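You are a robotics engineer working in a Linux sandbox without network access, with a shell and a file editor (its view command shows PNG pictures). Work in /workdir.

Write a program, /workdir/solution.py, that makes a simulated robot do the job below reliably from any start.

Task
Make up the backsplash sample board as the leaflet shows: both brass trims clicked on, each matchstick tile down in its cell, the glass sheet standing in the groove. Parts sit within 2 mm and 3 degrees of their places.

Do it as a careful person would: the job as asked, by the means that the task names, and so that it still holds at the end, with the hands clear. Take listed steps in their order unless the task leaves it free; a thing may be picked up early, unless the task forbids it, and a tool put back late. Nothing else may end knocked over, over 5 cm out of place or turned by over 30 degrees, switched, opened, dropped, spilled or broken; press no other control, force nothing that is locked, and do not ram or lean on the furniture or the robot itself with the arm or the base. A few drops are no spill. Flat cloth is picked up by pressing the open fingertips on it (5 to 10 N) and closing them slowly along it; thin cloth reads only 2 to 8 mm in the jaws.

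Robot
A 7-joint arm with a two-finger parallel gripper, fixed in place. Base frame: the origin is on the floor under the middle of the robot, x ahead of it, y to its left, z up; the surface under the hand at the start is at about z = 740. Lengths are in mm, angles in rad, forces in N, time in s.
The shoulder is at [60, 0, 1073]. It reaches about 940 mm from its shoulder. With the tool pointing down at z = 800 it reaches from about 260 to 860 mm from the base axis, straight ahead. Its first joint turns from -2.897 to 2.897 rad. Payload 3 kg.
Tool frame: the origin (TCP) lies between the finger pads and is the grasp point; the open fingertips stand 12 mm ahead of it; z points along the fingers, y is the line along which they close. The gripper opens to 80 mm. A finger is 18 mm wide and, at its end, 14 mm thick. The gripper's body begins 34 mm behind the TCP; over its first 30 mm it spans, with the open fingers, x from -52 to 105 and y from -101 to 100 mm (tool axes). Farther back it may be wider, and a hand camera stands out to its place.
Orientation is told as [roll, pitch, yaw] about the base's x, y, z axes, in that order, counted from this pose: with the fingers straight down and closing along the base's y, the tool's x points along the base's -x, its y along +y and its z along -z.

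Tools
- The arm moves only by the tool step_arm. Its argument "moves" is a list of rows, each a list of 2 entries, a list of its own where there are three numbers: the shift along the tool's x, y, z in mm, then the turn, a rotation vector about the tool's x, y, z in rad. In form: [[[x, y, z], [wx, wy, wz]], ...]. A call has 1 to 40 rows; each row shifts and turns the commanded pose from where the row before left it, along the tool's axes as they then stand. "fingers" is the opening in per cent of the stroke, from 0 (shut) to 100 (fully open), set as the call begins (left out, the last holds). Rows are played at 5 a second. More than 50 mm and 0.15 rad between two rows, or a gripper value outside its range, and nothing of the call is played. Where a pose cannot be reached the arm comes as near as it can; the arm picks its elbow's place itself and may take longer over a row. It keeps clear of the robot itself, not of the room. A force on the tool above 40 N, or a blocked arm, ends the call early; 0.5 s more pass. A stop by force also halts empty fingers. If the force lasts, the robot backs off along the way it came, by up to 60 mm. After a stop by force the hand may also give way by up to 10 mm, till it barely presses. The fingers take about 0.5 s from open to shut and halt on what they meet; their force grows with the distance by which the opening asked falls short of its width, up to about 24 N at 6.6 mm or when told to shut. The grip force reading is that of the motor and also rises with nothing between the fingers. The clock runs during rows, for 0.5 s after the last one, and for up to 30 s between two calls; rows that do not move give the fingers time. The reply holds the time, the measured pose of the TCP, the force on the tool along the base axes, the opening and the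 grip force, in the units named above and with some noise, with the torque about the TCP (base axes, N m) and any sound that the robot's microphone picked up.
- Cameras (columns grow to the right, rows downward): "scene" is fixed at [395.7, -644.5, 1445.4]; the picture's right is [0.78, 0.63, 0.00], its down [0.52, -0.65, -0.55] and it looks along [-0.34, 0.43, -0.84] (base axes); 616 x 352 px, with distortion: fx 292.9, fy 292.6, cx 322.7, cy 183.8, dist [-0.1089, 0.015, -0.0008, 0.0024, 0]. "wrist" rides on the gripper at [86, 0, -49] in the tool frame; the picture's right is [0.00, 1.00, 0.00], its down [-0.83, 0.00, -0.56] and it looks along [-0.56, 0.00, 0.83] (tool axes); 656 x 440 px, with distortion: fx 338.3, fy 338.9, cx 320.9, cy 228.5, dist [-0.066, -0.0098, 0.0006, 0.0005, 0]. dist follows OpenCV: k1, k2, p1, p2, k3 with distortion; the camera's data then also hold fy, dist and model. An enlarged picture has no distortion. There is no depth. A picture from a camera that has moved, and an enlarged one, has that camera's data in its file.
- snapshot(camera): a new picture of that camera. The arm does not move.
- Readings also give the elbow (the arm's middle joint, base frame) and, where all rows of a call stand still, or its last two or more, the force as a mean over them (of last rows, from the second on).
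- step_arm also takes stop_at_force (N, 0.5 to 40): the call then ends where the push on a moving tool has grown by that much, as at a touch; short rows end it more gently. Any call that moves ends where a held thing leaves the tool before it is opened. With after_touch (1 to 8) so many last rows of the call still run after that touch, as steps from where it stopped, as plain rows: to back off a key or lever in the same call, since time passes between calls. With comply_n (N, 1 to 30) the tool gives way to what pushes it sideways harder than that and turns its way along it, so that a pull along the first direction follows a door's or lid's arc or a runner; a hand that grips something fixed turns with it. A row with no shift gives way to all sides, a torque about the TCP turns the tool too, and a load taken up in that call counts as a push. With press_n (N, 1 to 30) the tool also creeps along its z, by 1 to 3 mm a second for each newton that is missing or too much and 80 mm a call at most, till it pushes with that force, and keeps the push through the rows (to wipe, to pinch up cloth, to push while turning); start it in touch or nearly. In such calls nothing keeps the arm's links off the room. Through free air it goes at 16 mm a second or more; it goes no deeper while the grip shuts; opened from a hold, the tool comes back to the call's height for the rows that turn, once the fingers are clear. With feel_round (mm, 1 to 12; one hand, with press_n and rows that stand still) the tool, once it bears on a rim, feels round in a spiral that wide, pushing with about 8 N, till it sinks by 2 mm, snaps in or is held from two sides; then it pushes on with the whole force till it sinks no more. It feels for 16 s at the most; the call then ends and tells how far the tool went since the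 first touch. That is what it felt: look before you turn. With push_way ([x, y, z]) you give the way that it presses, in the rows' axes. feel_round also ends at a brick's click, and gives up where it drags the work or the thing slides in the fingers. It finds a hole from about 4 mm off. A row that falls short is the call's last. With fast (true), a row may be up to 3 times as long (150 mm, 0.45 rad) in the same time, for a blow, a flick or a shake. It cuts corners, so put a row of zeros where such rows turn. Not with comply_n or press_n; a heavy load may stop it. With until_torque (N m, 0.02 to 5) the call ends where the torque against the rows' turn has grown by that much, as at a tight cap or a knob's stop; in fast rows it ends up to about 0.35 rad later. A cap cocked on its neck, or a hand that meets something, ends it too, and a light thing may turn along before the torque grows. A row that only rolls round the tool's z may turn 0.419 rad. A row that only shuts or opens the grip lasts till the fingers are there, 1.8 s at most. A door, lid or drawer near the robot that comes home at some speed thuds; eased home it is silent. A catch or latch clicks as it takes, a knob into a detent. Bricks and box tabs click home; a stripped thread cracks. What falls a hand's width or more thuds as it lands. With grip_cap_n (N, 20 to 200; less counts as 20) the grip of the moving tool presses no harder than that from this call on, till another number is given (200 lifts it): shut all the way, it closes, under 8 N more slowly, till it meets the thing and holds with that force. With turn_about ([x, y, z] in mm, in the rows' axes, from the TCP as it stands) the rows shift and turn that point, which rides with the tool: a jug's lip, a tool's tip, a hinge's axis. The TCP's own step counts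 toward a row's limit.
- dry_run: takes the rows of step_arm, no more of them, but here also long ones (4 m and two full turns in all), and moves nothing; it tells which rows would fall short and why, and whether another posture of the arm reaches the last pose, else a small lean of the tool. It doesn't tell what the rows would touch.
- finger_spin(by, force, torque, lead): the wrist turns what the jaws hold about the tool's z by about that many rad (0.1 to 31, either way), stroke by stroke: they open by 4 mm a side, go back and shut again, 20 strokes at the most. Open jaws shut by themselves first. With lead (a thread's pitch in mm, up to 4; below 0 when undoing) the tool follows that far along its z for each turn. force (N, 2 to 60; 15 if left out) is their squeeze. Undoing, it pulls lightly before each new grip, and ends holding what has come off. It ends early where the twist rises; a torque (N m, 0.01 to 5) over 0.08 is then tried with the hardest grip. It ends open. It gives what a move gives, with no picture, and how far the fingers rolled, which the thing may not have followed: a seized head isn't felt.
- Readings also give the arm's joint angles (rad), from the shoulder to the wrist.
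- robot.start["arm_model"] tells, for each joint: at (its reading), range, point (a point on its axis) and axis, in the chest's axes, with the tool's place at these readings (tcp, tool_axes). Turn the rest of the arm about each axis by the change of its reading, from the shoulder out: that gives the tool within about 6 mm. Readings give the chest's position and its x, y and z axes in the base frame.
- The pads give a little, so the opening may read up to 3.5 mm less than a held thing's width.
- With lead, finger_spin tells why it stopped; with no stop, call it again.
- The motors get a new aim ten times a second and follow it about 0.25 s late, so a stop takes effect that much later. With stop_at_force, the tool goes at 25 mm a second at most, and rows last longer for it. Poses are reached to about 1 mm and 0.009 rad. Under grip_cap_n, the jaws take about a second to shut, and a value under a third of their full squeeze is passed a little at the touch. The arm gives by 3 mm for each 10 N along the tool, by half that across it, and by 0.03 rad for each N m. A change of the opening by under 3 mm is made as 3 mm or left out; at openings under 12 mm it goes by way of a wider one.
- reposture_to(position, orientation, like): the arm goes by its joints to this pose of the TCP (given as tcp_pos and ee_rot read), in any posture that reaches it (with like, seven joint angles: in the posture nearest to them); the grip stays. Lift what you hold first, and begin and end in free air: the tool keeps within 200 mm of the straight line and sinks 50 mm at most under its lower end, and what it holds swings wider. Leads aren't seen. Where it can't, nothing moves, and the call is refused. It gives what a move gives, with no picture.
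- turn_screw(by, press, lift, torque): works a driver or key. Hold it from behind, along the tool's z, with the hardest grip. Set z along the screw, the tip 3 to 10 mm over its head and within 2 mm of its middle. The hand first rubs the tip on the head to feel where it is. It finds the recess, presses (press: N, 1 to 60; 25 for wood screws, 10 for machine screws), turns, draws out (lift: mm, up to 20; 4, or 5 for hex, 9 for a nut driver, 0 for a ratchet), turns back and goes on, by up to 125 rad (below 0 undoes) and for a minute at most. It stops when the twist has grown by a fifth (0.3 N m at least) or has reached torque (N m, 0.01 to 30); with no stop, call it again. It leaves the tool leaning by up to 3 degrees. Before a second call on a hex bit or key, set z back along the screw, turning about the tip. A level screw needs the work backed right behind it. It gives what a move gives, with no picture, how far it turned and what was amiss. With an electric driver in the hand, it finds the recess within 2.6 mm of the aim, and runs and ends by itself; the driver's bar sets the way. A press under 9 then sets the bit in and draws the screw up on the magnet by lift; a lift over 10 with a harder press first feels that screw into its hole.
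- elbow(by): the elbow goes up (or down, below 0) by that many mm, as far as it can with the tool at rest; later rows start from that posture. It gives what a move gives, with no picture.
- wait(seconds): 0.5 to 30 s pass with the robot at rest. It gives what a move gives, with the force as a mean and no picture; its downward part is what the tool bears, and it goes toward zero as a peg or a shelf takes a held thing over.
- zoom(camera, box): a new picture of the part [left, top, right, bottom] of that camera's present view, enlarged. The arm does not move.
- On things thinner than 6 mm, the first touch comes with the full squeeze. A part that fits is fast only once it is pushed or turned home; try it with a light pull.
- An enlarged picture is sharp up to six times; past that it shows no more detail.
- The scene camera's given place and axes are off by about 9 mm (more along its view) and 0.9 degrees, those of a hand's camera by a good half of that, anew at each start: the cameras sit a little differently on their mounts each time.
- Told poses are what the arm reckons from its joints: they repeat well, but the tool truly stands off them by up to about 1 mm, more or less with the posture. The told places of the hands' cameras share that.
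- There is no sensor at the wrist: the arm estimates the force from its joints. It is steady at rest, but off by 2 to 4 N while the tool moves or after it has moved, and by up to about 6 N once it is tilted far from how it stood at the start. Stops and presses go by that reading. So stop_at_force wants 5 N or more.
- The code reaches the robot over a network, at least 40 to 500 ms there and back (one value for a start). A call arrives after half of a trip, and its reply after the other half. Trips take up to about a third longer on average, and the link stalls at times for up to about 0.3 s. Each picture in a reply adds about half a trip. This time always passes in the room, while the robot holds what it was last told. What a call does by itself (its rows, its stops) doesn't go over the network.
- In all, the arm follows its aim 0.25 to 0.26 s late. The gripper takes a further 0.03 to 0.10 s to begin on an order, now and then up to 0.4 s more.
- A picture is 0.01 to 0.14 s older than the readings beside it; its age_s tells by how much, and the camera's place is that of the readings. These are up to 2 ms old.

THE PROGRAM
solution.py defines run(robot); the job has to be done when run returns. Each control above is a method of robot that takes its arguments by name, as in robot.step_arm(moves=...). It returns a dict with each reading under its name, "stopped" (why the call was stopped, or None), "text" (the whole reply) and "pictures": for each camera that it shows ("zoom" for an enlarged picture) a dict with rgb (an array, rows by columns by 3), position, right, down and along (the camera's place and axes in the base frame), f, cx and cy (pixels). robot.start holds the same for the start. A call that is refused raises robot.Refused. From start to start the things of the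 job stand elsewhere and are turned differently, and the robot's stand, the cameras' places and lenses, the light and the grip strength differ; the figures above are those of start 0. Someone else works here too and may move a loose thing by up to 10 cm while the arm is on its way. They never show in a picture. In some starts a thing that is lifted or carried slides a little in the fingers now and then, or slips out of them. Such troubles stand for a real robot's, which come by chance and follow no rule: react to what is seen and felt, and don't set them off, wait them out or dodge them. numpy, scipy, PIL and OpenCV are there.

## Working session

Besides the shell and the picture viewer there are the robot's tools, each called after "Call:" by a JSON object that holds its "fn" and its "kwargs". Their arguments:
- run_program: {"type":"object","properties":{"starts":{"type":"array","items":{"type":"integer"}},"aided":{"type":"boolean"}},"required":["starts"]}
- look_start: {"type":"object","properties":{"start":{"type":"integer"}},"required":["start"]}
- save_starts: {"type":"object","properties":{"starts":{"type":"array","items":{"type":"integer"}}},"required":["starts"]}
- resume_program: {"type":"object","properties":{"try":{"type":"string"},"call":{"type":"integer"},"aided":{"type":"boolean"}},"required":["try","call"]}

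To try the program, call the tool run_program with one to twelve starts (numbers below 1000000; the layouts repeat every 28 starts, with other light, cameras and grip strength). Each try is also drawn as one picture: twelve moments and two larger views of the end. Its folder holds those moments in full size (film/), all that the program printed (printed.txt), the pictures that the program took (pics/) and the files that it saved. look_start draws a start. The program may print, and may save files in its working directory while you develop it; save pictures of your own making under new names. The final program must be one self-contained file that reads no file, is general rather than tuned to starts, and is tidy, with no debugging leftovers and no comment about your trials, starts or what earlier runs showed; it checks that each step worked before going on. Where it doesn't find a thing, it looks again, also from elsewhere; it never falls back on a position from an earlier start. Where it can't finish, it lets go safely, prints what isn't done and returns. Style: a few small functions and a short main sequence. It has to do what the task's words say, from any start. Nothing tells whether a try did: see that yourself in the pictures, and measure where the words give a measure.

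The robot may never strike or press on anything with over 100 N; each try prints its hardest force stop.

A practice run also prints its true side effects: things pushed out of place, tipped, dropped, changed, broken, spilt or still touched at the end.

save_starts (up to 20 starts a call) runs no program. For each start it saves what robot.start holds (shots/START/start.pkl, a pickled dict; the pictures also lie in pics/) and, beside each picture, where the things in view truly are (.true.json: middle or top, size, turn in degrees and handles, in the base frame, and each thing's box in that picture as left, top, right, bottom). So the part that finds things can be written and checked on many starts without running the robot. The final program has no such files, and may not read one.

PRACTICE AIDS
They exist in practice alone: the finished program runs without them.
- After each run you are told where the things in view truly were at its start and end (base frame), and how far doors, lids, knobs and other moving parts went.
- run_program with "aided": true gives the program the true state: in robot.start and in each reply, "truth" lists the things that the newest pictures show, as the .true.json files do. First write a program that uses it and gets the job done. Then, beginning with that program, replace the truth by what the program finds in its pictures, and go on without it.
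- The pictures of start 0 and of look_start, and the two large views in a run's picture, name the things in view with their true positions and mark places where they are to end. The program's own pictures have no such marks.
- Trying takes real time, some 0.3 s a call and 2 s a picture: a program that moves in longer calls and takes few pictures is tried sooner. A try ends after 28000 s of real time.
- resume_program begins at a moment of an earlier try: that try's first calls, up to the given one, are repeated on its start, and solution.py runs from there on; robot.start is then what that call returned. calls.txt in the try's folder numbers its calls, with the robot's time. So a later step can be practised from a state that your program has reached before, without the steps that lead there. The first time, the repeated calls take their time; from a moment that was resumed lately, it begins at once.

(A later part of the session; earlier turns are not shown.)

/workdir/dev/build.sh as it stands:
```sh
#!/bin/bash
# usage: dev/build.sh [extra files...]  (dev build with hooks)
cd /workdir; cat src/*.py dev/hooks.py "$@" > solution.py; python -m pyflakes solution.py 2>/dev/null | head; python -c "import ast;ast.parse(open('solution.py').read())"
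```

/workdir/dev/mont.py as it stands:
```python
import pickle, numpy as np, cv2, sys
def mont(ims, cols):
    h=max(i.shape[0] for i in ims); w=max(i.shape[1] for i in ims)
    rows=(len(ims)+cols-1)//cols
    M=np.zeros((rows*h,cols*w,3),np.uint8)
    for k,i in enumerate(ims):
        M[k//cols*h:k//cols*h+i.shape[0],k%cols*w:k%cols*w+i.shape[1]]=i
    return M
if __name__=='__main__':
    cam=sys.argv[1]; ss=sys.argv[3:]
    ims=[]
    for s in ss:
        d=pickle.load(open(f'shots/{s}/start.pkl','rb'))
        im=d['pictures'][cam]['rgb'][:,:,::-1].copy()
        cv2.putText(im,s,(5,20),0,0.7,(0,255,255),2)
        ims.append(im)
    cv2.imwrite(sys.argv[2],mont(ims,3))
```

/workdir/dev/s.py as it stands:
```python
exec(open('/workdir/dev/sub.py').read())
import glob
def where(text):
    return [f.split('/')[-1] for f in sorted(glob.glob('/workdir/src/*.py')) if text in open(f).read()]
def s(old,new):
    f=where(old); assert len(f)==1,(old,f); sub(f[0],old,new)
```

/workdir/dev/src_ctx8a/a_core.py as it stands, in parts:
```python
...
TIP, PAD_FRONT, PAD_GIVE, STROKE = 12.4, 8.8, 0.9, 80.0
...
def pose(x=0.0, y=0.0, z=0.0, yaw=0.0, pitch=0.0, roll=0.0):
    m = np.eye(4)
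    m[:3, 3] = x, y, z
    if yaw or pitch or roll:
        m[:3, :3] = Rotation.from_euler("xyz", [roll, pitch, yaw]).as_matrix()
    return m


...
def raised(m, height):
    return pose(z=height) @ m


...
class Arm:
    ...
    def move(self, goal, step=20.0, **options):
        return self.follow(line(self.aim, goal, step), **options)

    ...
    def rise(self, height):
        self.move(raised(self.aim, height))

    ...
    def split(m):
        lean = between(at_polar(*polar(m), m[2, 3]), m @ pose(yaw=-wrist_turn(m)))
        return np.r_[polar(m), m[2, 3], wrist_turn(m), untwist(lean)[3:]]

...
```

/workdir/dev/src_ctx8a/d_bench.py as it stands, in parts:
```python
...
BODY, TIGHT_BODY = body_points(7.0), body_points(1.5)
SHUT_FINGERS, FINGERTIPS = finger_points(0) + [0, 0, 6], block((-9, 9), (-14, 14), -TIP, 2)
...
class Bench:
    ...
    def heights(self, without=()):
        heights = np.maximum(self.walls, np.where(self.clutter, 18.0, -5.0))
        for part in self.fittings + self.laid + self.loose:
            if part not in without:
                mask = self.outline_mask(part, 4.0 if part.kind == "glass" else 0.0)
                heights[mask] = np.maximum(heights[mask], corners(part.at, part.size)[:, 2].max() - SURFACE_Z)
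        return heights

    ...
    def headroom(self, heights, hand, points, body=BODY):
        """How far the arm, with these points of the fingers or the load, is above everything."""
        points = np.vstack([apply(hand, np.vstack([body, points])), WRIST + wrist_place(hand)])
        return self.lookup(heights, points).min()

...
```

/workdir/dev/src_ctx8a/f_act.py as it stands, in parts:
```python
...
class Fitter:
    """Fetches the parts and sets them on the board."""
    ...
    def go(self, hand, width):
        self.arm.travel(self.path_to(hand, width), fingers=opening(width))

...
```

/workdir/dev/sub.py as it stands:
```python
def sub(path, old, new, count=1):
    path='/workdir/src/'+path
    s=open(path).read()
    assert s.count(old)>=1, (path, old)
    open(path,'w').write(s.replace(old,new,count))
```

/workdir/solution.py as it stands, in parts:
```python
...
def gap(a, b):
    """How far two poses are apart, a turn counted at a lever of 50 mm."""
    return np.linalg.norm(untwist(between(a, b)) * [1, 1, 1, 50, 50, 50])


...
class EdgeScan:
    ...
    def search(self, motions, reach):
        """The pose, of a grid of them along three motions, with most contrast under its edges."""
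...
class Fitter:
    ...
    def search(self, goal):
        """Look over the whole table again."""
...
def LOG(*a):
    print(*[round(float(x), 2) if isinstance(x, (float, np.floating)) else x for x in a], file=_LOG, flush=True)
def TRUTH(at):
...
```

Call:
{"fn": "run_program", "kwargs": {"starts": [852418,687837,492970,257015,344376,14593,623622,925407,853728,151097]}}

```text
start 852418: the program ran to its end; ended at 933 s after 442 calls; force stops 0; side effects: none; picture: runs/042_start852418/film.png
truly, at the start (base frame, mm): medium matchstick tile middle [821.0, -5.0, 745.0], turned 87.0 degrees; short matchstick tile middle [503.0, -252.0, 745.0], turned 175.0 degrees; medium matchstick tile middle [700.0, 185.0, 745.0], turned -101.0 degrees; long matchstick tile middle [375.0, -132.0, 745.0], turned 53.0 degrees; long matchstick tile middle [349.0, 370.0, 745.0], turned -20.0 degrees; short matchstick tile middle [630.0, 292.0, 745.0], turned 49.0 degrees; medium matchstick tile middle [745.0, -136.0, 745.0], turned 18.0 degrees; medium matchstick tile middle [432.0, -426.0, 745.0], turned -68.0 degrees; medium matchstick tile middle [708.0, 254.0, 745.0], turned -5.0 degrees; medium matchstick tile middle [560.0, 375.0, 745.0], turned -12.0 degrees; short matchstick tile middle [441.0, 203.0, 745.0], turned 6.0 degrees; long matchstick tile middle [508.0, 271.0, 745.0], turned -151.0 degrees; long matchstick tile middle [552.0, -347.0, 745.0], turned -121.0 degrees; short matchstick tile middle [753.0, 16.0, 745.0], turned -21.0 degrees; long matchstick tile middle [795.0, -484.0, 745.0], turned 135.0 degrees; short matchstick tile middle [696.0, -396.0, 745.0], turned -21.0 degrees
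truly, at the end (base frame, mm): medium matchstick tile middle [591.0, -37.0, 766.0], turned 90.0 degrees; short matchstick tile middle [535.0, 28.0, 766.0], turned -90.0 degrees; medium matchstick tile middle [630.0, -115.0, 766.0], turned 90.0 degrees; long matchstick tile middle [611.0, 2.0, 766.0], turned 90.0 degrees; long matchstick tile middle [611.0, -102.0, 766.0], turned -90.0 degrees; short matchstick tile middle [592.0, 28.0, 766.0], turned 90.0 degrees; medium matchstick tile middle [630.0, 15.0, 766.0], turned 90.0 degrees; medium matchstick tile middle [572.0, -63.0, 766.0], turned -90.0 degrees; medium matchstick tile middle [572.0, 15.0, 766.0], turned -90.0 degrees; medium matchstick tile middle [592.0, -115.0, 766.0], turned -91.0 degrees; short matchstick tile middle [572.0, -128.0, 766.0], turned -90.0 degrees; long matchstick tile middle [554.0, 2.0, 766.0], turned 90.0 degrees; long matchstick tile middle [553.0, -102.0, 766.0], turned -90.0 degrees; short matchstick tile middle [629.0, -50.0, 766.0], turned -90.0 degrees; long matchstick tile middle [534.0, -50.0, 766.0], turned 90.0 degrees; short matchstick tile middle [535.0, -128.0, 766.0], turned -90.0 degrees
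The board is made up.

start 687837: the program ran to its end; ended at 761 s after 446 calls; force stops 0; side effects: none; picture: runs/042_start687837/film.png
truly, at the start (base frame, mm): medium matchstick tile middle [454.0, 659.0, 745.0], turned -89.0 degrees; short matchstick tile middle [519.0, 197.0, 745.0], turned -51.0 degrees; medium matchstick tile middle [409.0, 734.0, 745.0], turned 18.0 degrees; long matchstick tile middle [668.0, 187.0, 745.0], turned -91.0 degrees; long matchstick tile middle [41.0, 524.0, 745.0], turned -28.0 degrees; short matchstick tile middle [177.0, 424.0, 745.0], turned -162.0 degrees; medium matchstick tile middle [676.0, 476.0, 745.0], turned 52.0 degrees; medium matchstick tile middle [752.0, 449.0, 745.0], turned -76.0 degrees; medium matchstick tile middle [250.0, 746.0, 745.0], turned 141.0 degrees; medium matchstick tile middle [151.0, 697.0, 745.0], turned 27.0 degrees; short matchstick tile middle [299.0, 537.0, 745.0], turned 13.0 degrees; long matchstick tile middle [51.0, 639.0, 745.0], turned -129.0 degrees; long matchstick tile middle [749.0, 162.0, 745.0], turned 44.0 degrees; short matchstick tile middle [776.0, 288.0, 745.0], turned 69.0 degrees; long matchstick tile middle [861.0, 198.0, 745.0], turned 38.0 degrees; short matchstick tile middle [351.0, 294.0, 745.0], turned 118.0 degrees
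truly, at the end (base frame, mm): medium matchstick tile middle [470.0, 491.0, 766.0], turned -45.0 degrees; short matchstick tile middle [393.0, 433.0, 766.0], turned -45.0 degrees; medium matchstick tile middle [562.0, 399.0, 766.0], turned -45.0 degrees; long matchstick tile middle [466.0, 469.0, 766.0], turned -45.0 degrees; long matchstick tile middle [539.0, 395.0, 766.0], turned -45.0 degrees; short matchstick tile middle [504.0, 322.0, 766.0], turned 135.0 degrees; medium matchstick tile middle [479.0, 427.0, 766.0], turned 135.0 degrees; medium matchstick tile middle [485.0, 395.0, 766.0], turned -44.0 degrees; medium matchstick tile middle [430.0, 451.0, 766.0], turned 135.0 degrees; medium matchstick tile middle [535.0, 373.0, 766.0], turned -45.0 degrees; short matchstick tile middle [530.0, 350.0, 766.0], turned -45.0 degrees; long matchstick tile middle [425.0, 428.0, 766.0], turned 135.0 degrees; long matchstick tile middle [499.0, 355.0, 766.0], turned 135.0 degrees; short matchstick tile middle [516.0, 444.0, 766.0], turned 135.0 degrees; long matchstick tile middle [449.0, 378.0, 766.0], turned 135.0 degrees; short matchstick tile middle [434.0, 473.0, 766.0], turned 134.0 degrees
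The board is made up.

start 492970: the program ran to its end; ended at 620 s after 386 calls; force stops 0; side effects: none; picture: runs/042_start492970/film.png
truly, at the start (base frame, mm): medium matchstick tile middle [715.0, 136.0, 745.0], turned 120.0 degrees; short matchstick tile middle [475.0, -276.0, 745.0], turned -71.0 degrees; medium matchstick tile middle [428.0, 361.0, 745.0], turned 2.0 degrees; long matchstick tile middle [588.0, -339.0, 745.0], turned 96.0 degrees; long matchstick tile middle [677.0, 480.0, 745.0], turned 12.0 degrees; short matchstick tile middle [575.0, 428.0, 745.0], turned -22.0 degrees; medium matchstick tile middle [508.0, -406.0, 745.0], turned 130.0 degrees; medium matchstick tile middle [383.0, -208.0, 745.0], turned 94.0 degrees; medium matchstick tile middle [526.0, 367.0, 745.0], turned 172.0 degrees; medium matchstick tile middle [482.0, 483.0, 745.0], turned 167.0 degrees; short matchstick tile middle [392.0, 228.0, 745.0], turned 3.0 degrees; long matchstick tile middle [699.0, 276.0, 745.0], turned -57.0 degrees; long matchstick tile middle [735.0, -272.0, 745.0], turned 85.0 degrees; short matchstick tile middle [336.0, -53.0, 745.0], turned -125.0 degrees; long matchstick tile middle [678.0, -461.0, 745.0], turned -135.0 degrees; short matchstick tile middle [319.0, -361.0, 745.0], turned 145.0 degrees
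truly, at the end (base frame, mm): medium matchstick tile middle [580.0, 65.0, 766.0], turned 90.0 degrees; short matchstick tile middle [580.0, 0.0, 766.0], turned -90.0 degrees; medium matchstick tile middle [580.0, -65.0, 766.0], turned -90.0 degrees; long matchstick tile middle [561.0, 52.0, 766.0], turned 90.0 degrees; long matchstick tile middle [561.0, -52.0, 766.0], turned -90.0 degrees; short matchstick tile middle [542.0, 78.0, 766.0], turned -91.0 degrees; medium matchstick tile middle [542.0, 13.0, 766.0], turned 90.0 degrees; medium matchstick tile middle [523.0, -13.0, 766.0], turned 90.0 degrees; medium matchstick tile middle [523.0, 65.0, 766.0], turned 90.0 degrees; medium matchstick tile middle [541.0, -65.0, 766.0], turned 90.0 degrees; short matchstick tile middle [523.0, -78.0, 766.0], turned -90.0 degrees; long matchstick tile middle [504.0, 52.0, 766.0], turned -90.0 degrees; long matchstick tile middle [504.0, -52.0, 766.0], turned 90.0 degrees; short matchstick tile middle [485.0, 78.0, 766.0], turned -90.0 degrees; long matchstick tile middle [485.0, 0.0, 766.0], turned -90.0 degrees; short matchstick tile middle [484.0, -78.0, 766.0], turned 90.0 degrees
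The board is made up.

start 257015: the program ran to its end; ended at 693 s after 399 calls; force stops 0; side effects: none; picture: runs/042_start257015/film.png
truly, at the start (base frame, mm): medium matchstick tile middle [458.0, 205.0, 745.0], turned 3.0 degrees; short matchstick tile middle [439.0, -63.0, 745.0], turned -107.0 degrees; medium matchstick tile middle [605.0, 167.0, 745.0], turned -178.0 degrees; long matchstick tile middle [416.0, -186.0, 745.0], turned 100.0 degrees; long matchstick tile middle [379.0, 118.0, 745.0], turned 36.0 degrees; short matchstick tile middle [389.0, 210.0, 745.0], turned -93.0 degrees; medium matchstick tile middle [771.0, -372.0, 745.0], turned -66.0 degrees; medium matchstick tile middle [693.0, -359.0, 745.0], turned 132.0 degrees; medium matchstick tile middle [317.0, 338.0, 745.0], turned 77.0 degrees; medium matchstick tile middle [730.0, 81.0, 745.0], turned 88.0 degrees; short matchstick tile middle [556.0, 119.0, 745.0], turned -11.0 degrees; long matchstick tile middle [744.0, 351.0, 745.0], turned 39.0 degrees; long matchstick tile middle [489.0, -403.0, 745.0], turned 132.0 degrees; short matchstick tile middle [556.0, -315.0, 745.0], turned 111.0 degrees; long matchstick tile middle [752.0, -528.0, 745.0], turned -157.0 degrees; short matchstick tile middle [636.0, -425.0, 745.0], turned -98.0 degrees
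truly, at the end (base frame, mm): medium matchstick tile middle [630.0, 15.0, 766.0], turned -90.0 degrees; short matchstick tile middle [630.0, -50.0, 766.0], turned -90.0 degrees; medium matchstick tile middle [630.0, -115.0, 766.0], turned 90.0 degrees; long matchstick tile middle [610.0, 2.0, 766.0], turned 90.0 degrees; long matchstick tile middle [611.0, -102.0, 766.0], turned 90.0 degrees; short matchstick tile middle [535.0, -128.0, 766.0], turned 90.0 degrees; medium matchstick tile middle [592.0, -37.0, 766.0], turned -90.0 degrees; medium matchstick tile middle [591.0, -115.0, 766.0], turned 89.0 degrees; medium matchstick tile middle [572.0, 15.0, 766.0], turned 90.0 degrees; medium matchstick tile middle [572.0, -63.0, 766.0], turned 90.0 degrees; short matchstick tile middle [572.0, -128.0, 766.0], turned -90.0 degrees; long matchstick tile middle [553.0, 2.0, 766.0], turned 90.0 degrees; long matchstick tile middle [554.0, -102.0, 766.0], turned 90.0 degrees; short matchstick tile middle [535.0, 28.0, 766.0], turned 91.0 degrees; long matchstick tile middle [534.0, -50.0, 766.0], turned -90.0 degrees; short matchstick tile middle [592.0, 28.0, 766.0], turned -90.0 degrees
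The board is made up.

start 344376: the program ran to its end; ended at 809 s after 439 calls; force stops 0; side effects: none; picture: runs/042_start344376/film.png
truly, at the start (base frame, mm): medium matchstick tile middle [571.0, 197.0, 745.0], turned -50.0 degrees; short matchstick tile middle [822.0, -286.0, 745.0], turned -174.0 degrees; medium matchstick tile middle [489.0, 364.0, 745.0], turned 1.0 degrees; long matchstick tile middle [348.0, -353.0, 745.0], turned 38.0 degrees; long matchstick tile middle [482.0, 467.0, 745.0], turned 90.0 degrees; short matchstick tile middle [653.0, 163.0, 745.0], turned 164.0 degrees; medium matchstick tile middle [595.0, -246.0, 745.0], turned -3.0 degrees; medium matchstick tile middle [299.0, -180.0, 745.0], turned 11.0 degrees; medium matchstick tile middle [392.0, 370.0, 745.0], turned 45.0 degrees; medium matchstick tile middle [701.0, 279.0, 745.0], turned -79.0 degrees; short matchstick tile middle [359.0, 230.0, 745.0], turned -23.0 degrees; long matchstick tile middle [656.0, 387.0, 745.0], turned 24.0 degrees; long matchstick tile middle [783.0, -176.0, 745.0], turned 125.0 degrees; short matchstick tile middle [632.0, -332.0, 745.0], turned 162.0 degrees; long matchstick tile middle [653.0, -460.0, 745.0], turned -80.0 degrees; short matchstick tile middle [267.0, -84.0, 745.0], turned 130.0 degrees
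truly, at the end (base frame, mm): medium matchstick tile middle [580.0, 65.0, 766.0], turned -90.0 degrees; short matchstick tile middle [485.0, 78.0, 766.0], turned -90.0 degrees; medium matchstick tile middle [579.0, -65.0, 766.0], turned -90.0 degrees; long matchstick tile middle [560.0, 52.0, 766.0], turned 90.0 degrees; long matchstick tile middle [561.0, -52.0, 766.0], turned 90.0 degrees; short matchstick tile middle [542.0, 78.0, 766.0], turned 90.0 degrees; medium matchstick tile middle [542.0, 13.0, 766.0], turned 90.0 degrees; medium matchstick tile middle [522.0, -13.0, 766.0], turned 91.0 degrees; medium matchstick tile middle [522.0, 65.0, 766.0], turned 90.0 degrees; medium matchstick tile middle [542.0, -65.0, 766.0], turned -90.0 degrees; short matchstick tile middle [523.0, -78.0, 766.0], turned -90.0 degrees; long matchstick tile middle [503.0, 52.0, 766.0], turned -90.0 degrees; long matchstick tile middle [503.0, -52.0, 766.0], turned -90.0 degrees; short matchstick tile middle [580.0, 0.0, 766.0], turned -90.0 degrees; long matchstick tile middle [484.0, 0.0, 766.0], turned -90.0 degrees; short matchstick tile middle [485.0, -78.0, 766.0], turned 90.0 degrees
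The board is made up.

start 14593: the program ran to its end; ended at 755 s after 432 calls; force stops 0; side effects: none; picture: runs/042_start14593/film.png
truly, at the start (base frame, mm): medium matchstick tile middle [589.0, 430.0, 745.0], turned 79.0 degrees; short matchstick tile middle [646.0, -445.0, 745.0], turned -12.0 degrees; medium matchstick tile middle [398.0, 314.0, 745.0], turned 180.0 degrees; long matchstick tile middle [390.0, -169.0, 745.0], turned -114.0 degrees; long matchstick tile middle [603.0, 301.0, 745.0], turned 13.0 degrees; short matchstick tile middle [736.0, 57.0, 745.0], turned 153.0 degrees; medium matchstick tile middle [659.0, -349.0, 745.0], turned -101.0 degrees; medium matchstick tile middle [550.0, -342.0, 745.0], turned -95.0 degrees; medium matchstick tile middle [764.0, 222.0, 745.0], turned -81.0 degrees; medium matchstick tile middle [450.0, 380.0, 745.0], turned -158.0 degrees; short matchstick tile middle [548.0, 245.0, 745.0], turned -24.0 degrees; long matchstick tile middle [822.0, 425.0, 745.0], turned 119.0 degrees; long matchstick tile middle [759.0, -383.0, 745.0], turned 66.0 degrees; short matchstick tile middle [536.0, -435.0, 745.0], turned -128.0 degrees; long matchstick tile middle [788.0, -224.0, 745.0], turned 95.0 degrees; short matchstick tile middle [362.0, -368.0, 745.0], turned -65.0 degrees
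truly, at the end (base frame, mm): medium matchstick tile middle [592.0, -37.0, 766.0], turned 90.0 degrees; short matchstick tile middle [535.0, 28.0, 766.0], turned 90.0 degrees; medium matchstick tile middle [629.0, -115.0, 766.0], turned 90.0 degrees; long matchstick tile middle [610.0, 2.0, 766.0], turned -90.0 degrees; long matchstick tile middle [611.0, -102.0, 766.0], turned -90.0 degrees; short matchstick tile middle [592.0, 28.0, 766.0], turned 90.0 degrees; medium matchstick tile middle [629.0, 15.0, 766.0], turned -90.0 degrees; medium matchstick tile middle [592.0, -115.0, 766.0], turned -90.0 degrees; medium matchstick tile middle [572.0, 15.0, 766.0], turned -90.0 degrees; medium matchstick tile middle [573.0, -63.0, 766.0], turned 89.0 degrees; short matchstick tile middle [573.0, -128.0, 766.0], turned -90.0 degrees; long matchstick tile middle [554.0, 2.0, 766.0], turned 90.0 degrees; long matchstick tile middle [554.0, -102.0, 766.0], turned 90.0 degrees; short matchstick tile middle [629.0, -50.0, 766.0], turned -90.0 degrees; long matchstick tile middle [534.0, -50.0, 766.0], turned 90.0 degrees; short matchstick tile middle [535.0, -128.0, 766.0], turned -90.0 degrees
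The board is made up.

start 623622: the program ran to its end; ended at 690 s after 408 calls; force stops 0; side effects: none; picture: runs/042_start623622/film.png
truly, at the start (base frame, mm): medium matchstick tile middle [712.0, 256.0, 745.0], turned -65.0 degrees; short matchstick tile middle [507.0, -480.0, 745.0], turned 113.0 degrees; medium matchstick tile middle [473.0, 369.0, 745.0], turned 53.0 degrees; long matchstick tile middle [349.0, -241.0, 745.0], turned -19.0 degrees; long matchstick tile middle [750.0, 340.0, 745.0], turned -21.0 degrees; short matchstick tile middle [716.0, -48.0, 745.0], turned 36.0 degrees; medium matchstick tile middle [717.0, -405.0, 745.0], turned 23.0 degrees; medium matchstick tile middle [633.0, -340.0, 745.0], turned -173.0 degrees; medium matchstick tile middle [512.0, 281.0, 745.0], turned -85.0 degrees; medium matchstick tile middle [709.0, 123.0, 745.0], turned -177.0 degrees; short matchstick tile middle [496.0, 188.0, 745.0], turned -16.0 degrees; long matchstick tile middle [631.0, 181.0, 745.0], turned 70.0 degrees; long matchstick tile middle [392.0, -103.0, 745.0], turned 144.0 degrees; short matchstick tile middle [718.0, -213.0, 745.0], turned 22.0 degrees; long matchstick tile middle [515.0, -349.0, 745.0], turned 163.0 degrees; short matchstick tile middle [431.0, -486.0, 745.0], turned 58.0 degrees
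truly, at the end (base frame, mm): medium matchstick tile middle [541.0, -37.0, 766.0], turned -90.0 degrees; short matchstick tile middle [579.0, -50.0, 766.0], turned 89.0 degrees; medium matchstick tile middle [580.0, -115.0, 766.0], turned -90.0 degrees; long matchstick tile middle [560.0, 2.0, 766.0], turned 89.0 degrees; long matchstick tile middle [561.0, -102.0, 766.0], turned -90.0 degrees; short matchstick tile middle [542.0, 28.0, 766.0], turned 89.0 degrees; medium matchstick tile middle [580.0, 15.0, 766.0], turned 91.0 degrees; medium matchstick tile middle [522.0, -63.0, 766.0], turned -90.0 degrees; medium matchstick tile middle [523.0, 15.0, 766.0], turned -90.0 degrees; medium matchstick tile middle [542.0, -115.0, 766.0], turned 90.0 degrees; short matchstick tile middle [522.0, -128.0, 766.0], turned -89.0 degrees; long matchstick tile middle [503.0, 2.0, 766.0], turned 90.0 degrees; long matchstick tile middle [503.0, -102.0, 766.0], turned 90.0 degrees; short matchstick tile middle [485.0, 28.0, 766.0], turned 90.0 degrees; long matchstick tile middle [485.0, -50.0, 766.0], turned -90.0 degrees; short matchstick tile middle [484.0, -128.0, 766.0], turned 90.0 degrees
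The board is made up.

start 925407: the program ran to its end; ended at 715 s after 417 calls; force stops 0; side effects: none; picture: runs/042_start925407/film.png
truly, at the start (base frame, mm): medium matchstick tile middle [753.0, 431.0, 745.0], turned -139.0 degrees; short matchstick tile middle [384.0, -201.0, 745.0], turned -107.0 degrees; medium matchstick tile middle [673.0, 201.0, 745.0], turned -76.0 degrees; long matchstick tile middle [317.0, -191.0, 745.0], turned -107.0 degrees; long matchstick tile middle [564.0, 189.0, 745.0], turned 158.0 degrees; short matchstick tile middle [447.0, 167.0, 745.0], turned 158.0 degrees; medium matchstick tile middle [387.0, -287.0, 745.0], turned -169.0 degrees; medium matchstick tile middle [334.0, -356.0, 745.0], turned 60.0 degrees; medium matchstick tile middle [351.0, 344.0, 745.0], turned -95.0 degrees; medium matchstick tile middle [556.0, 446.0, 745.0], turned -159.0 degrees; short matchstick tile middle [482.0, 257.0, 745.0], turned 34.0 degrees; long matchstick tile middle [765.0, 364.0, 745.0], turned 168.0 degrees; long matchstick tile middle [723.0, -413.0, 745.0], turned 2.0 degrees; short matchstick tile middle [737.0, -194.0, 745.0], turned -120.0 degrees; long matchstick tile middle [596.0, -303.0, 745.0], turned 34.0 degrees; short matchstick tile middle [633.0, -387.0, 745.0], turned -62.0 degrees
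truly, at the end (base frame, mm): medium matchstick tile middle [541.0, 13.0, 766.0], turned -90.0 degrees; short matchstick tile middle [484.0, 78.0, 766.0], turned -90.0 degrees; medium matchstick tile middle [579.0, -65.0, 766.0], turned -90.0 degrees; long matchstick tile middle [561.0, 52.0, 766.0], turned -90.0 degrees; long matchstick tile middle [561.0, -52.0, 766.0], turned 90.0 degrees; short matchstick tile middle [541.0, 78.0, 766.0], turned 90.0 degrees; medium matchstick tile middle [579.0, 65.0, 766.0], turned -90.0 degrees; medium matchstick tile middle [523.0, -13.0, 766.0], turned 90.0 degrees; medium matchstick tile middle [522.0, 65.0, 766.0], turned -90.0 degrees; medium matchstick tile middle [541.0, -65.0, 766.0], turned 90.0 degrees; short matchstick tile middle [522.0, -78.0, 766.0], turned -90.0 degrees; long matchstick tile middle [504.0, 52.0, 766.0], turned 90.0 degrees; long matchstick tile middle [504.0, -52.0, 766.0], turned 90.0 degrees; short matchstick tile middle [579.0, 0.0, 766.0], turned -91.0 degrees; long matchstick tile middle [485.0, 0.0, 766.0], turned 90.0 degrees; short matchstick tile middle [484.0, -78.0, 766.0], turned -90.0 degrees
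The board is made up.

start 853728: the program ran to its end; ended at 804 s after 415 calls; force stops 0; side effects: none; picture: runs/042_start853728/film.png
truly, at the start (base frame, mm): medium matchstick tile middle [462.0, 375.0, 745.0], turned 121.0 degrees; short matchstick tile middle [707.0, -3.0, 745.0], turned -148.0 degrees; medium matchstick tile middle [278.0, 301.0, 745.0], turned -82.0 degrees; long matchstick tile middle [436.0, -150.0, 745.0], turned -49.0 degrees; long matchstick tile middle [577.0, 420.0, 745.0], turned 24.0 degrees; short matchstick tile middle [730.0, 204.0, 745.0], turned -122.0 degrees; medium matchstick tile middle [440.0, -270.0, 745.0], turned -68.0 degrees; medium matchstick tile middle [525.0, -369.0, 745.0], turned -99.0 degrees; medium matchstick tile middle [710.0, 501.0, 745.0], turned -30.0 degrees; medium matchstick tile middle [365.0, 352.0, 745.0], turned 16.0 degrees; short matchstick tile middle [425.0, 237.0, 745.0], turned -2.0 degrees; long matchstick tile middle [614.0, 304.0, 745.0], turned -167.0 degrees; long matchstick tile middle [601.0, -256.0, 745.0], turned -7.0 degrees; short matchstick tile middle [715.0, 97.0, 745.0], turned -132.0 degrees; long matchstick tile middle [690.0, -384.0, 745.0], turned 138.0 degrees; short matchstick tile middle [736.0, -287.0, 745.0], turned 80.0 degrees
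truly, at the end (base frame, mm): medium matchstick tile middle [542.0, 63.0, 766.0], turned 90.0 degrees; short matchstick tile middle [580.0, 50.0, 766.0], turned -90.0 degrees; medium matchstick tile middle [580.0, -15.0, 766.0], turned -90.0 degrees; long matchstick tile middle [561.0, 102.0, 766.0], turned -90.0 degrees; long matchstick tile middle [560.0, -2.0, 766.0], turned -90.0 degrees; short matchstick tile middle [485.0, -28.0, 766.0], turned -90.0 degrees; medium matchstick tile middle [580.0, 115.0, 766.0], turned -90.0 degrees; medium matchstick tile middle [542.0, -15.0, 766.0], turned -90.0 degrees; medium matchstick tile middle [523.0, 115.0, 766.0], turned -90.0 degrees; medium matchstick tile middle [522.0, 37.0, 766.0], turned -90.0 degrees; short matchstick tile middle [522.0, -28.0, 766.0], turned -90.0 degrees; long matchstick tile middle [504.0, 102.0, 766.0], turned 90.0 degrees; long matchstick tile middle [503.0, -2.0, 766.0], turned 90.0 degrees; short matchstick tile middle [485.0, 128.0, 766.0], turned -90.0 degrees; long matchstick tile middle [485.0, 50.0, 766.0], turned 90.0 degrees; short matchstick tile middle [541.0, 128.0, 766.0], turned 90.0 degrees
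The board is made up.

start 151097: the program ran to its end; ended at 686 s after 409 calls; force stops 0; side effects: none; picture: runs/042_start151097/film.png
truly, at the start (base frame, mm): medium matchstick tile middle [816.0, 312.0, 745.0], turned 112.0 degrees; short matchstick tile middle [328.0, -458.0, 745.0], turned 7.0 degrees; medium matchstick tile middle [817.0, 203.0, 745.0], turned -20.0 degrees; long matchstick tile middle [547.0, -500.0, 745.0], turned 6.0 degrees; long matchstick tile middle [388.0, 294.0, 745.0], turned -126.0 degrees; short matchstick tile middle [414.0, 189.0, 745.0], turned 45.0 degrees; medium matchstick tile middle [388.0, -287.0, 745.0], turned -86.0 degrees; medium matchstick tile middle [368.0, -51.0, 745.0], turned 5.0 degrees; medium matchstick tile middle [664.0, 151.0, 745.0], turned -110.0 degrees; medium matchstick tile middle [478.0, 421.0, 745.0], turned -21.0 degrees; short matchstick tile middle [522.0, 191.0, 745.0], turned 29.0 degrees; long matchstick tile middle [683.0, 442.0, 745.0], turned -149.0 degrees; long matchstick tile middle [807.0, -390.0, 745.0], turned 41.0 degrees; short matchstick tile middle [395.0, -165.0, 745.0], turned -96.0 degrees; long matchstick tile middle [576.0, -400.0, 745.0], turned -42.0 degrees; short matchstick tile middle [432.0, -454.0, 745.0], turned -151.0 degrees
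truly, at the end (base frame, mm): medium matchstick tile middle [592.0, -37.0, 766.0], turned 90.0 degrees; short matchstick tile middle [534.0, 28.0, 766.0], turned 90.0 degrees; medium matchstick tile middle [630.0, -115.0, 766.0], turned -90.0 degrees; long matchstick tile middle [611.0, 2.0, 766.0], turned 90.0 degrees; long matchstick tile middle [535.0, -50.0, 766.0], turned -89.0 degrees; short matchstick tile middle [535.0, -128.0, 766.0], turned 90.0 degrees; medium matchstick tile middle [630.0, 15.0, 766.0], turned -89.0 degrees; medium matchstick tile middle [573.0, -63.0, 766.0], turned 90.0 degrees; medium matchstick tile middle [572.0, 15.0, 766.0], turned -90.0 degrees; medium matchstick tile middle [591.0, -115.0, 766.0], turned -90.0 degrees; short matchstick tile middle [573.0, -128.0, 766.0], turned -90.0 degrees; long matchstick tile middle [553.0, 2.0, 766.0], turned -90.0 degrees; long matchstick tile middle [553.0, -102.0, 766.0], turned 90.0 degrees; short matchstick tile middle [630.0, -50.0, 766.0], turned -90.0 degrees; long matchstick tile middle [610.0, -102.0, 766.0], turned -90.0 degrees; short matchstick tile middle [592.0, 28.0, 766.0], turned -91.0 degrees
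The board is made up.
```

```bash
cd /workdir; python dev/ev.py runs/042_start*; for r in runs/042_start*; do echo $r $(grep -c " snap " $r/log.txt) $(grep "glass error" $r/log.txt | tr '\n' ' '); done; cat > dev/ends.py <<'EOF'
import sys,glob,cv2,numpy as np
sys.path.insert(0,'/workdir/dev')
from mont import mont
ims=[]
for run in sys.argv[1:]:
    f=sorted(glob.glob(run+'/pics/*zoom*.png'))[-1]
    im=cv2.resize(cv2.imread(f),(390,300)); cv2.putText(im,run.split('_')[-1],(5,20),0,0.6,(255,0,255),2); ims.append(im)
cv2.imwrite('/workdir/v/a.png',mont(ims,4))
EOF
ls runs/042_start14593/pics | tail -3; python dev/ends.py runs/042_start*
```

```text
042_start14593 0:hn,sl 1:hn 2:rp 13:sl2 16:sl 18:ge
042_start151097 1:hn 7:SLID 8:sl 13:pf 14:sl 18:ge
042_start257015 0:SLID 2:rp 8:sl 16:sl 18:ge
042_start344376 0:pf,sl,rp 2:rp 8:sl 15:sl 17:sl2,rp 18:ge
042_start492970 1:rp,SLID 5:SLID 12:SLID 16:rp 18:ge
042_start623622 1:rp 15:sl2 16:sl 17:SLID 18:ge
042_start687837 4:sl 5:SLID 11:sl2 12:pf 15:sl 16:sl 18:ge2,bm
042_start852418 5:sv,pf,rp 8:sl 15:sl 16:sl 18:ge2
042_start853728 10:sl 13:rp 14:sl 15:sl 17:sl 18:ge
042_start925407 0:pf 1:rp,SLID 7:rp 8:sl 9:SLID 13:SLID 16:sl 18:ge
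runs/042_start14593 2 glass error 0.59 -0.38 -0.65
runs/042_start151097 2 glass error 0.08 0.39 0.71
runs/042_start257015 2 glass error -0.04 0.22 0.4
runs/042_start344376 2 glass error 0.24 -0.23 -0.24
runs/042_start492970 2 glass error -0.66 -0.09 -0.22
runs/042_start623622 2 glass error -0.74 -0.03 -0.45
runs/042_start687837 2 glass error -1.43 0.06 -0.16 glass error -0.07 0.28 -0.27
runs/042_start852418 2 glass error -1.08 0.03 0.13 glass error -0.18 0.25 -0.11
runs/042_start853728 2 glass error -0.67 -0.35 -0.5
runs/042_start925407 2 glass error -0.53 -0.17 0.01
474_zoom.png
478_zoom.json
478_zoom.png
```

View /workdir/v/a.png

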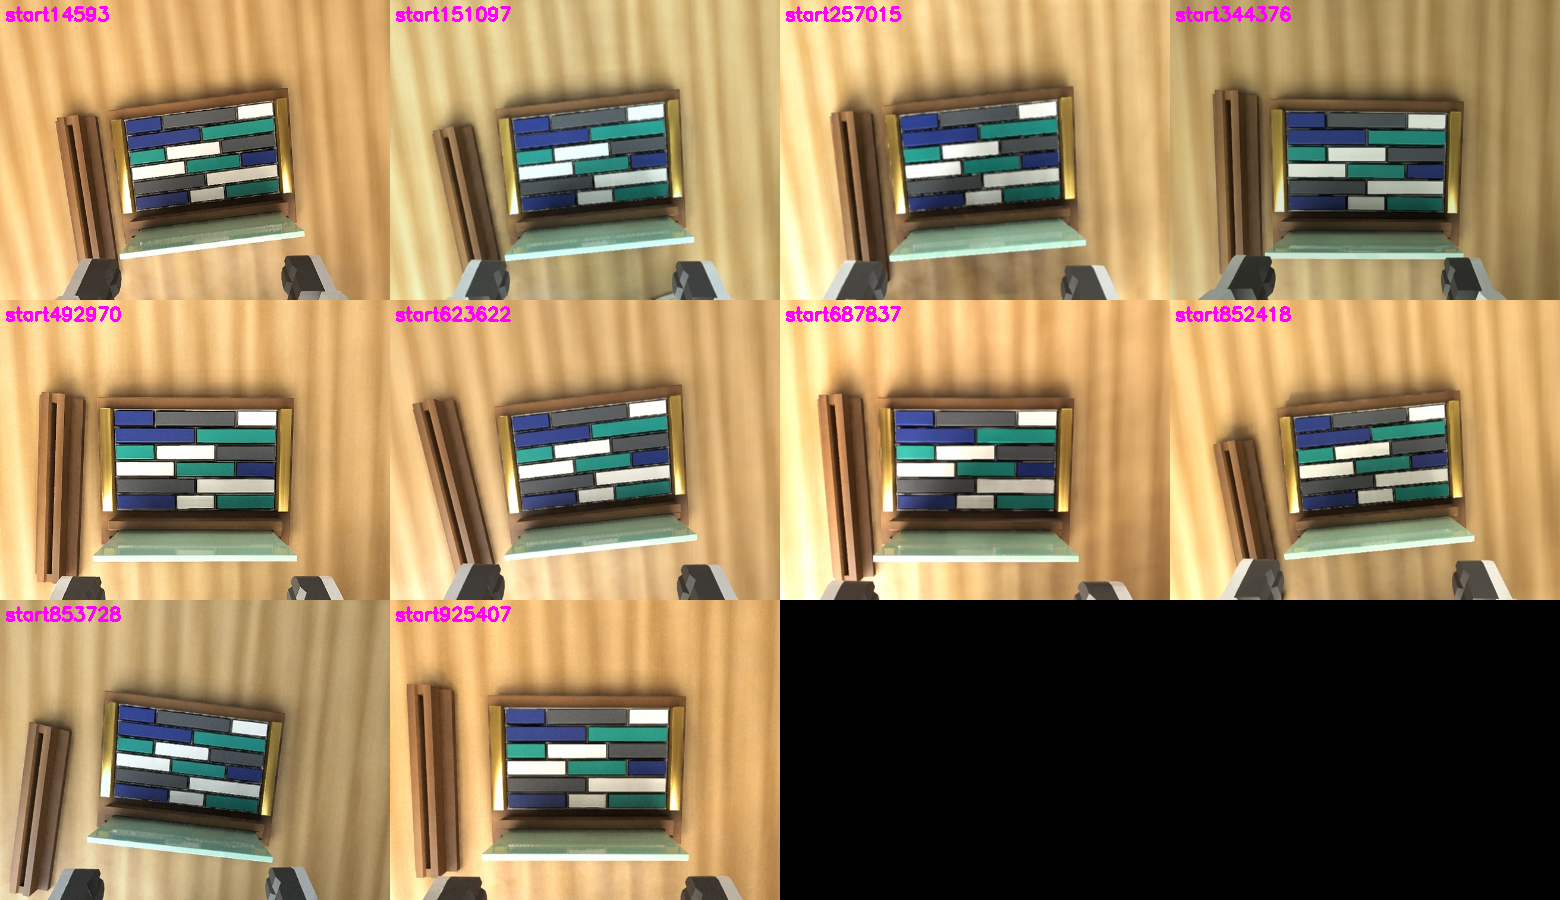

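```bash
cd /workdir; cat > /tmp/p7.py <<'EOF'
exec(open('/workdir/dev/s.py').read())
s('if gap(board, self.bench.board) > 1.0:','if gap(board, self.bench.board) > 1.4:')
EOF
python /tmp/p7.py; cat > dev/final.py <<'EOF'
import glob,re,ast
src=''.join(open(f).read() for f in sorted(glob.glob('/workdir/src/*.py')))
out=''.join(l for l in src.splitlines(True) if not re.match(r'\s*LOG\(',l))
ast.parse(out); assert not re.search(r'LOG|TRUTH|_CALLS|open\(',out)
open('/workdir/solution.py','w').write(out)
L=out.splitlines(); print(len(L),'lines'); [print(i+1,len(l)) for i,l in enumerate(L) if len(l)>120]
tree=ast.parse(out); names=[n.name for n in ast.walk(tree) if isinstance(n,(ast.FunctionDef,ast.ClassDef))]+re.findall(r'\b[A-Z][A-Z_]{2,}\b',out)
print('unused:',sorted({n for n in names if len(re.findall(r'\b'+n+r'\b',out))<2}))
EOF
python dev/final.py; python -m pyflakes solution.py; cp solution.py dev/final_a.py; cat dev/exp10.py; cat dev/exp9.py
```

```text
1580 lines
818 121
943 123
unused: ['CHAIN_APPROX_NONE', 'CHAIN_APPROX_SIMPLE', 'INTER_LINEAR', 'MORPH_ELLIPSE', 'TCP', 'run']

_bring=Fitter.bring; _mk=Fitter.make_up; _dropped=set(); _n={}
def _carry_drop(self,part,goal,grip,_c=Fitter.carry):
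    _n.setdefault(id(goal),len(_n))
    if id(goal) in _dropped or (_n[id(goal)]+int(self.bench.board[0,3]))%3 or goal.kind in ('glass',) or (goal.kind=='brass' and not _TRIMS): return _c(self,part,goal,grip)
    _dropped.add(id(goal)); rng=_STATE.setdefault('rng',np.random.default_rng(int(self.bench.board[0,3]*10)))
    h=self.bench.heights([part])
    for _ in range(200):
        at=self.bench.board@pose(rng.uniform(-65,55),rng.uniform(-120,120),rng.uniform(35,55),np.pi/2+rng.normal(0,.5)+np.pi*rng.integers(2))
        if rng.random()<.15: at=raised(goal.at,25)@pose(*rng.normal(0,4,2),0,np.pi*rng.integers(2))
        hand=at@grip.hand
        if reachable(hand,10) and self.bench.headroom(h,hand,finger_points(80))>10: break
    LOG('INJECT drop',between(self.bench.board,at)[:3,3],np.degrees(wrap(yaw_of(between(self.bench.board,at)),np.pi/2,np.pi)))
    tr=self.arm.travel
    def travel(path,**k):
        tr(path,**k); self.arm.fingers(grip.span+6); self.arm.fingers(0); self.arm.travel=tr
    self.arm.travel=travel
    self.bring(part,grip,hand)
    LOG('NOT DROPPED?')
    return _c(self,part,goal,grip)
Fitter.carry=_carry_drop
_TRIMS=True

_mk=Fitter.make_up
_rng=np.random.default_rng(3)
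def _make_up(self,goals):
    def upset(goal,n):
        part,grip=self.fetch(goal)
        for k in range(n):
            if k:
                part.share=0; cand=part.at
                self.rise_over(cand,(280,350)); self.bench.take_stock([self.camera.look()])
                part=min((p for p in self.bench.loose if p.like(goal)),key=lambda p:np.linalg.norm((p.at-cand)[:2,3]))
                grip=self.pick(part,self.first_grip(part,grips(part)))
            part.upset=True; self.lay_over(part,grip,[]); part.share=0; part.upset=False
        self.bench.loose.remove(part); self.bench.loose.append(part)
    LOG('upsetting'); upset(goals[5],1)
    _mk(self,goals)
Fitter.make_up=_make_up
_carry=Fitter.carry; _done=set()
def _c(self,part,goal,grip):
    hand=_carry(self,part,goal,grip)
    if id(goal) in _done : return hand
    _done.add(id(goal))
    if goal.kind=='glass': return pose(*goal.at[:3,0]*1.7)@hand
    a=_rng.uniform(0,6.28); r=_rng.uniform(3,6.5); d=np.array([np.cos(a),np.sin(a),0])*r
    LOG('INJECT',d[:2]); return pose(*goal.at[:3,:3]@d)@hand
Fitter.carry=_c
python3.13: No module named pyflakes
```

```bash
cd /workdir; cat > dev/exp12.py <<'EOF'

_fit=Fitter.fit; _pushed=set()
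def _fit_push(self,goal):
    k=self.bench.goals.index(goal); first=int(self.bench.board[0,3])%3
    if k in (1+2*first,10+first,18) and k not in _pushed:
        _pushed.add(k); b=self.bench.board; n=len(_pushed)
        if n==2: at=b@pose(10,129+16,-14+TIP); way=b[:3,:3]@[0,-1,0]; length=2+8
        else: at=b@pose(-71-13,25*(2-n),-14+TIP,np.pi); way=b[:3,:3]@[1,0,0]; length=4+(22 if n==1 else 9)
        if self.bench.headroom(self.bench.heights(),at,FINGERTIPS,TIGHT_BODY)>0:
            self.go(raised(at,60),0)
            if self.arm.move(at,step=4,stop_at_force=6):
                self.arm.move(pose(*way*length)@at,step=3); self.arm.move(at,step=5); LOG('INJECT push',way*length)
            self.arm.rise(80)
    return _fit(self,goal)
Fitter.fit=_fit_push
EOF
dev/build.sh dev/exp12.py; sed -n '818p;943p' dev/final_a.py
```

```text
    return np.vstack([block((back - margin, front + margin), (-side - margin, side + margin), z - margin, max(12, z / 4))
        return replace(fit if fit.clear else rough, share=0.6 + score / 3) if score > 0.36 and not rough.on_table else None
```

Call:
{"fn": "run_program", "kwargs": {"starts": [492970,257015,853728]}}

```text
start 492970: the program ran to its end; ended at 892 s after 522 calls; force stops 2, the hardest at 40 N; side effects: none; picture: runs/043_start492970/film.png
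truly, at the start (base frame, mm): medium matchstick tile middle [715.0, 136.0, 745.0], turned 120.0 degrees; short matchstick tile middle [475.0, -276.0, 745.0], turned -71.0 degrees; medium matchstick tile middle [428.0, 361.0, 745.0], turned 2.0 degrees; long matchstick tile middle [588.0, -339.0, 745.0], turned 96.0 degrees; long matchstick tile middle [677.0, 480.0, 745.0], turned 12.0 degrees; short matchstick tile middle [575.0, 428.0, 745.0], turned -22.0 degrees; medium matchstick tile middle [508.0, -406.0, 745.0], turned 130.0 degrees; medium matchstick tile middle [383.0, -208.0, 745.0], turned 94.0 degrees; medium matchstick tile middle [526.0, 367.0, 745.0], turned 172.0 degrees; medium matchstick tile middle [482.0, 483.0, 745.0], turned 167.0 degrees; short matchstick tile middle [392.0, 228.0, 745.0], turned 3.0 degrees; long matchstick tile middle [699.0, 276.0, 745.0], turned -57.0 degrees; long matchstick tile middle [735.0, -272.0, 745.0], turned 85.0 degrees; short matchstick tile middle [336.0, -53.0, 745.0], turned -125.0 degrees; long matchstick tile middle [678.0, -461.0, 745.0], turned -135.0 degrees; short matchstick tile middle [319.0, -361.0, 745.0], turned 145.0 degrees
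truly, at the end (base frame, mm): medium matchstick tile middle [596.0, 60.0, 766.0], turned 90.0 degrees; short matchstick tile middle [501.0, 73.0, 766.0], turned -91.0 degrees; medium matchstick tile middle [596.0, -70.0, 766.0], turned -90.0 degrees; long matchstick tile middle [577.0, 47.0, 766.0], turned 89.0 degrees; long matchstick tile middle [576.0, -57.0, 766.0], turned -91.0 degrees; short matchstick tile middle [558.0, 72.0, 766.0], turned -91.0 degrees; medium matchstick tile middle [558.0, 7.0, 766.0], turned 90.0 degrees; medium matchstick tile middle [539.0, -18.0, 766.0], turned 90.0 degrees; medium matchstick tile middle [539.0, 60.0, 766.0], turned 90.0 degrees; medium matchstick tile middle [557.0, -70.0, 766.0], turned 89.0 degrees; short matchstick tile middle [538.0, -83.0, 766.0], turned -91.0 degrees; long matchstick tile middle [520.0, 47.0, 766.0], turned -90.0 degrees; long matchstick tile middle [519.0, -57.0, 766.0], turned 90.0 degrees; short matchstick tile middle [595.0, -6.0, 766.0], turned -91.0 degrees; long matchstick tile middle [501.0, -5.0, 766.0], turned -90.0 degrees; short matchstick tile middle [500.0, -83.0, 766.0], turned 89.0 degrees
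white part: it did not go home
grey part: the arm did not get where it was sent
The board is made up.

start 257015: the program ran to its end; ended at 1164 s after 614 calls; force stops 2, the hardest at 40 N; side effects: none; picture: runs/043_start257015/film.png
truly, at the start (base frame, mm): medium matchstick tile middle [458.0, 205.0, 745.0], turned 3.0 degrees; short matchstick tile middle [439.0, -63.0, 745.0], turned -107.0 degrees; medium matchstick tile middle [605.0, 167.0, 745.0], turned -178.0 degrees; long matchstick tile middle [416.0, -186.0, 745.0], turned 100.0 degrees; long matchstick tile middle [379.0, 118.0, 745.0], turned 36.0 degrees; short matchstick tile middle [389.0, 210.0, 745.0], turned -93.0 degrees; medium matchstick tile middle [771.0, -372.0, 745.0], turned -66.0 degrees; medium matchstick tile middle [693.0, -359.0, 745.0], turned 132.0 degrees; medium matchstick tile middle [317.0, 338.0, 745.0], turned 77.0 degrees; medium matchstick tile middle [730.0, 81.0, 745.0], turned 88.0 degrees; short matchstick tile middle [556.0, 119.0, 745.0], turned -11.0 degrees; long matchstick tile middle [744.0, 351.0, 745.0], turned 39.0 degrees; long matchstick tile middle [489.0, -403.0, 745.0], turned 132.0 degrees; short matchstick tile middle [556.0, -315.0, 745.0], turned 111.0 degrees; long matchstick tile middle [752.0, -528.0, 745.0], turned -157.0 degrees; short matchstick tile middle [636.0, -425.0, 745.0], turned -98.0 degrees
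truly, at the end (base frame, mm): medium matchstick tile middle [655.0, 9.0, 766.0], turned -90.0 degrees; short matchstick tile middle [560.0, 23.0, 766.0], turned -90.0 degrees; medium matchstick tile middle [656.0, -120.0, 766.0], turned 90.0 degrees; long matchstick tile middle [637.0, -3.0, 766.0], turned 90.0 degrees; long matchstick tile middle [636.0, -107.0, 766.0], turned 90.0 degrees; short matchstick tile middle [561.0, -133.0, 766.0], turned 90.0 degrees; medium matchstick tile middle [618.0, -42.0, 766.0], turned -90.0 degrees; medium matchstick tile middle [617.0, -120.0, 766.0], turned 90.0 degrees; medium matchstick tile middle [598.0, 10.0, 766.0], turned 90.0 degrees; medium matchstick tile middle [599.0, -68.0, 766.0], turned 90.0 degrees; short matchstick tile middle [599.0, -133.0, 766.0], turned -90.0 degrees; long matchstick tile middle [580.0, -3.0, 766.0], turned 90.0 degrees; long matchstick tile middle [579.0, -107.0, 766.0], turned 90.0 degrees; short matchstick tile middle [655.0, -55.0, 766.0], turned 90.0 degrees; long matchstick tile middle [561.0, -55.0, 766.0], turned -90.0 degrees; short matchstick tile middle [618.0, 22.0, 766.0], turned -89.0 degrees
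The board is made up.

start 853728: the program ran to its end; ended at 1010 s after 516 calls; force stops 2, the hardest at 40 N; side effects: none; picture: runs/043_start853728/film.png
truly, at the start (base frame, mm): medium matchstick tile middle [462.0, 375.0, 745.0], turned 121.0 degrees; short matchstick tile middle [707.0, -3.0, 745.0], turned -148.0 degrees; medium matchstick tile middle [278.0, 301.0, 745.0], turned -82.0 degrees; long matchstick tile middle [436.0, -150.0, 745.0], turned -49.0 degrees; long matchstick tile middle [577.0, 420.0, 745.0], turned 24.0 degrees; short matchstick tile middle [730.0, 204.0, 745.0], turned -122.0 degrees; medium matchstick tile middle [440.0, -270.0, 745.0], turned -68.0 degrees; medium matchstick tile middle [525.0, -369.0, 745.0], turned -99.0 degrees; medium matchstick tile middle [710.0, 501.0, 745.0], turned -30.0 degrees; medium matchstick tile middle [365.0, 352.0, 745.0], turned 16.0 degrees; short matchstick tile middle [425.0, 237.0, 745.0], turned -2.0 degrees; long matchstick tile middle [614.0, 304.0, 745.0], turned -167.0 degrees; long matchstick tile middle [601.0, -256.0, 745.0], turned -7.0 degrees; short matchstick tile middle [715.0, 97.0, 745.0], turned -132.0 degrees; long matchstick tile middle [690.0, -384.0, 745.0], turned 138.0 degrees; short matchstick tile middle [736.0, -287.0, 745.0], turned 80.0 degrees
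truly, at the end (base frame, mm): medium matchstick tile middle [548.0, 63.0, 766.0], turned 90.0 degrees; short matchstick tile middle [586.0, 50.0, 766.0], turned -90.0 degrees; medium matchstick tile middle [586.0, -15.0, 766.0], turned -90.0 degrees; long matchstick tile middle [567.0, 102.0, 766.0], turned -90.0 degrees; long matchstick tile middle [567.0, -2.0, 766.0], turned -90.0 degrees; short matchstick tile middle [492.0, -28.0, 766.0], turned -90.0 degrees; medium matchstick tile middle [585.0, 115.0, 766.0], turned -90.0 degrees; medium matchstick tile middle [549.0, -15.0, 766.0], turned -90.0 degrees; medium matchstick tile middle [529.0, 114.0, 766.0], turned -89.0 degrees; medium matchstick tile middle [529.0, 37.0, 766.0], turned -90.0 degrees; short matchstick tile middle [529.0, -28.0, 766.0], turned -90.0 degrees; long matchstick tile middle [510.0, 102.0, 766.0], turned 90.0 degrees; long matchstick tile middle [511.0, -2.0, 766.0], turned 90.0 degrees; short matchstick tile middle [491.0, 127.0, 766.0], turned -90.0 degrees; long matchstick tile middle [491.0, 50.0, 766.0], turned 90.0 degrees; short matchstick tile middle [548.0, 128.0, 766.0], turned 90.0 degrees
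white part: it did not go home
The board is made up.
```

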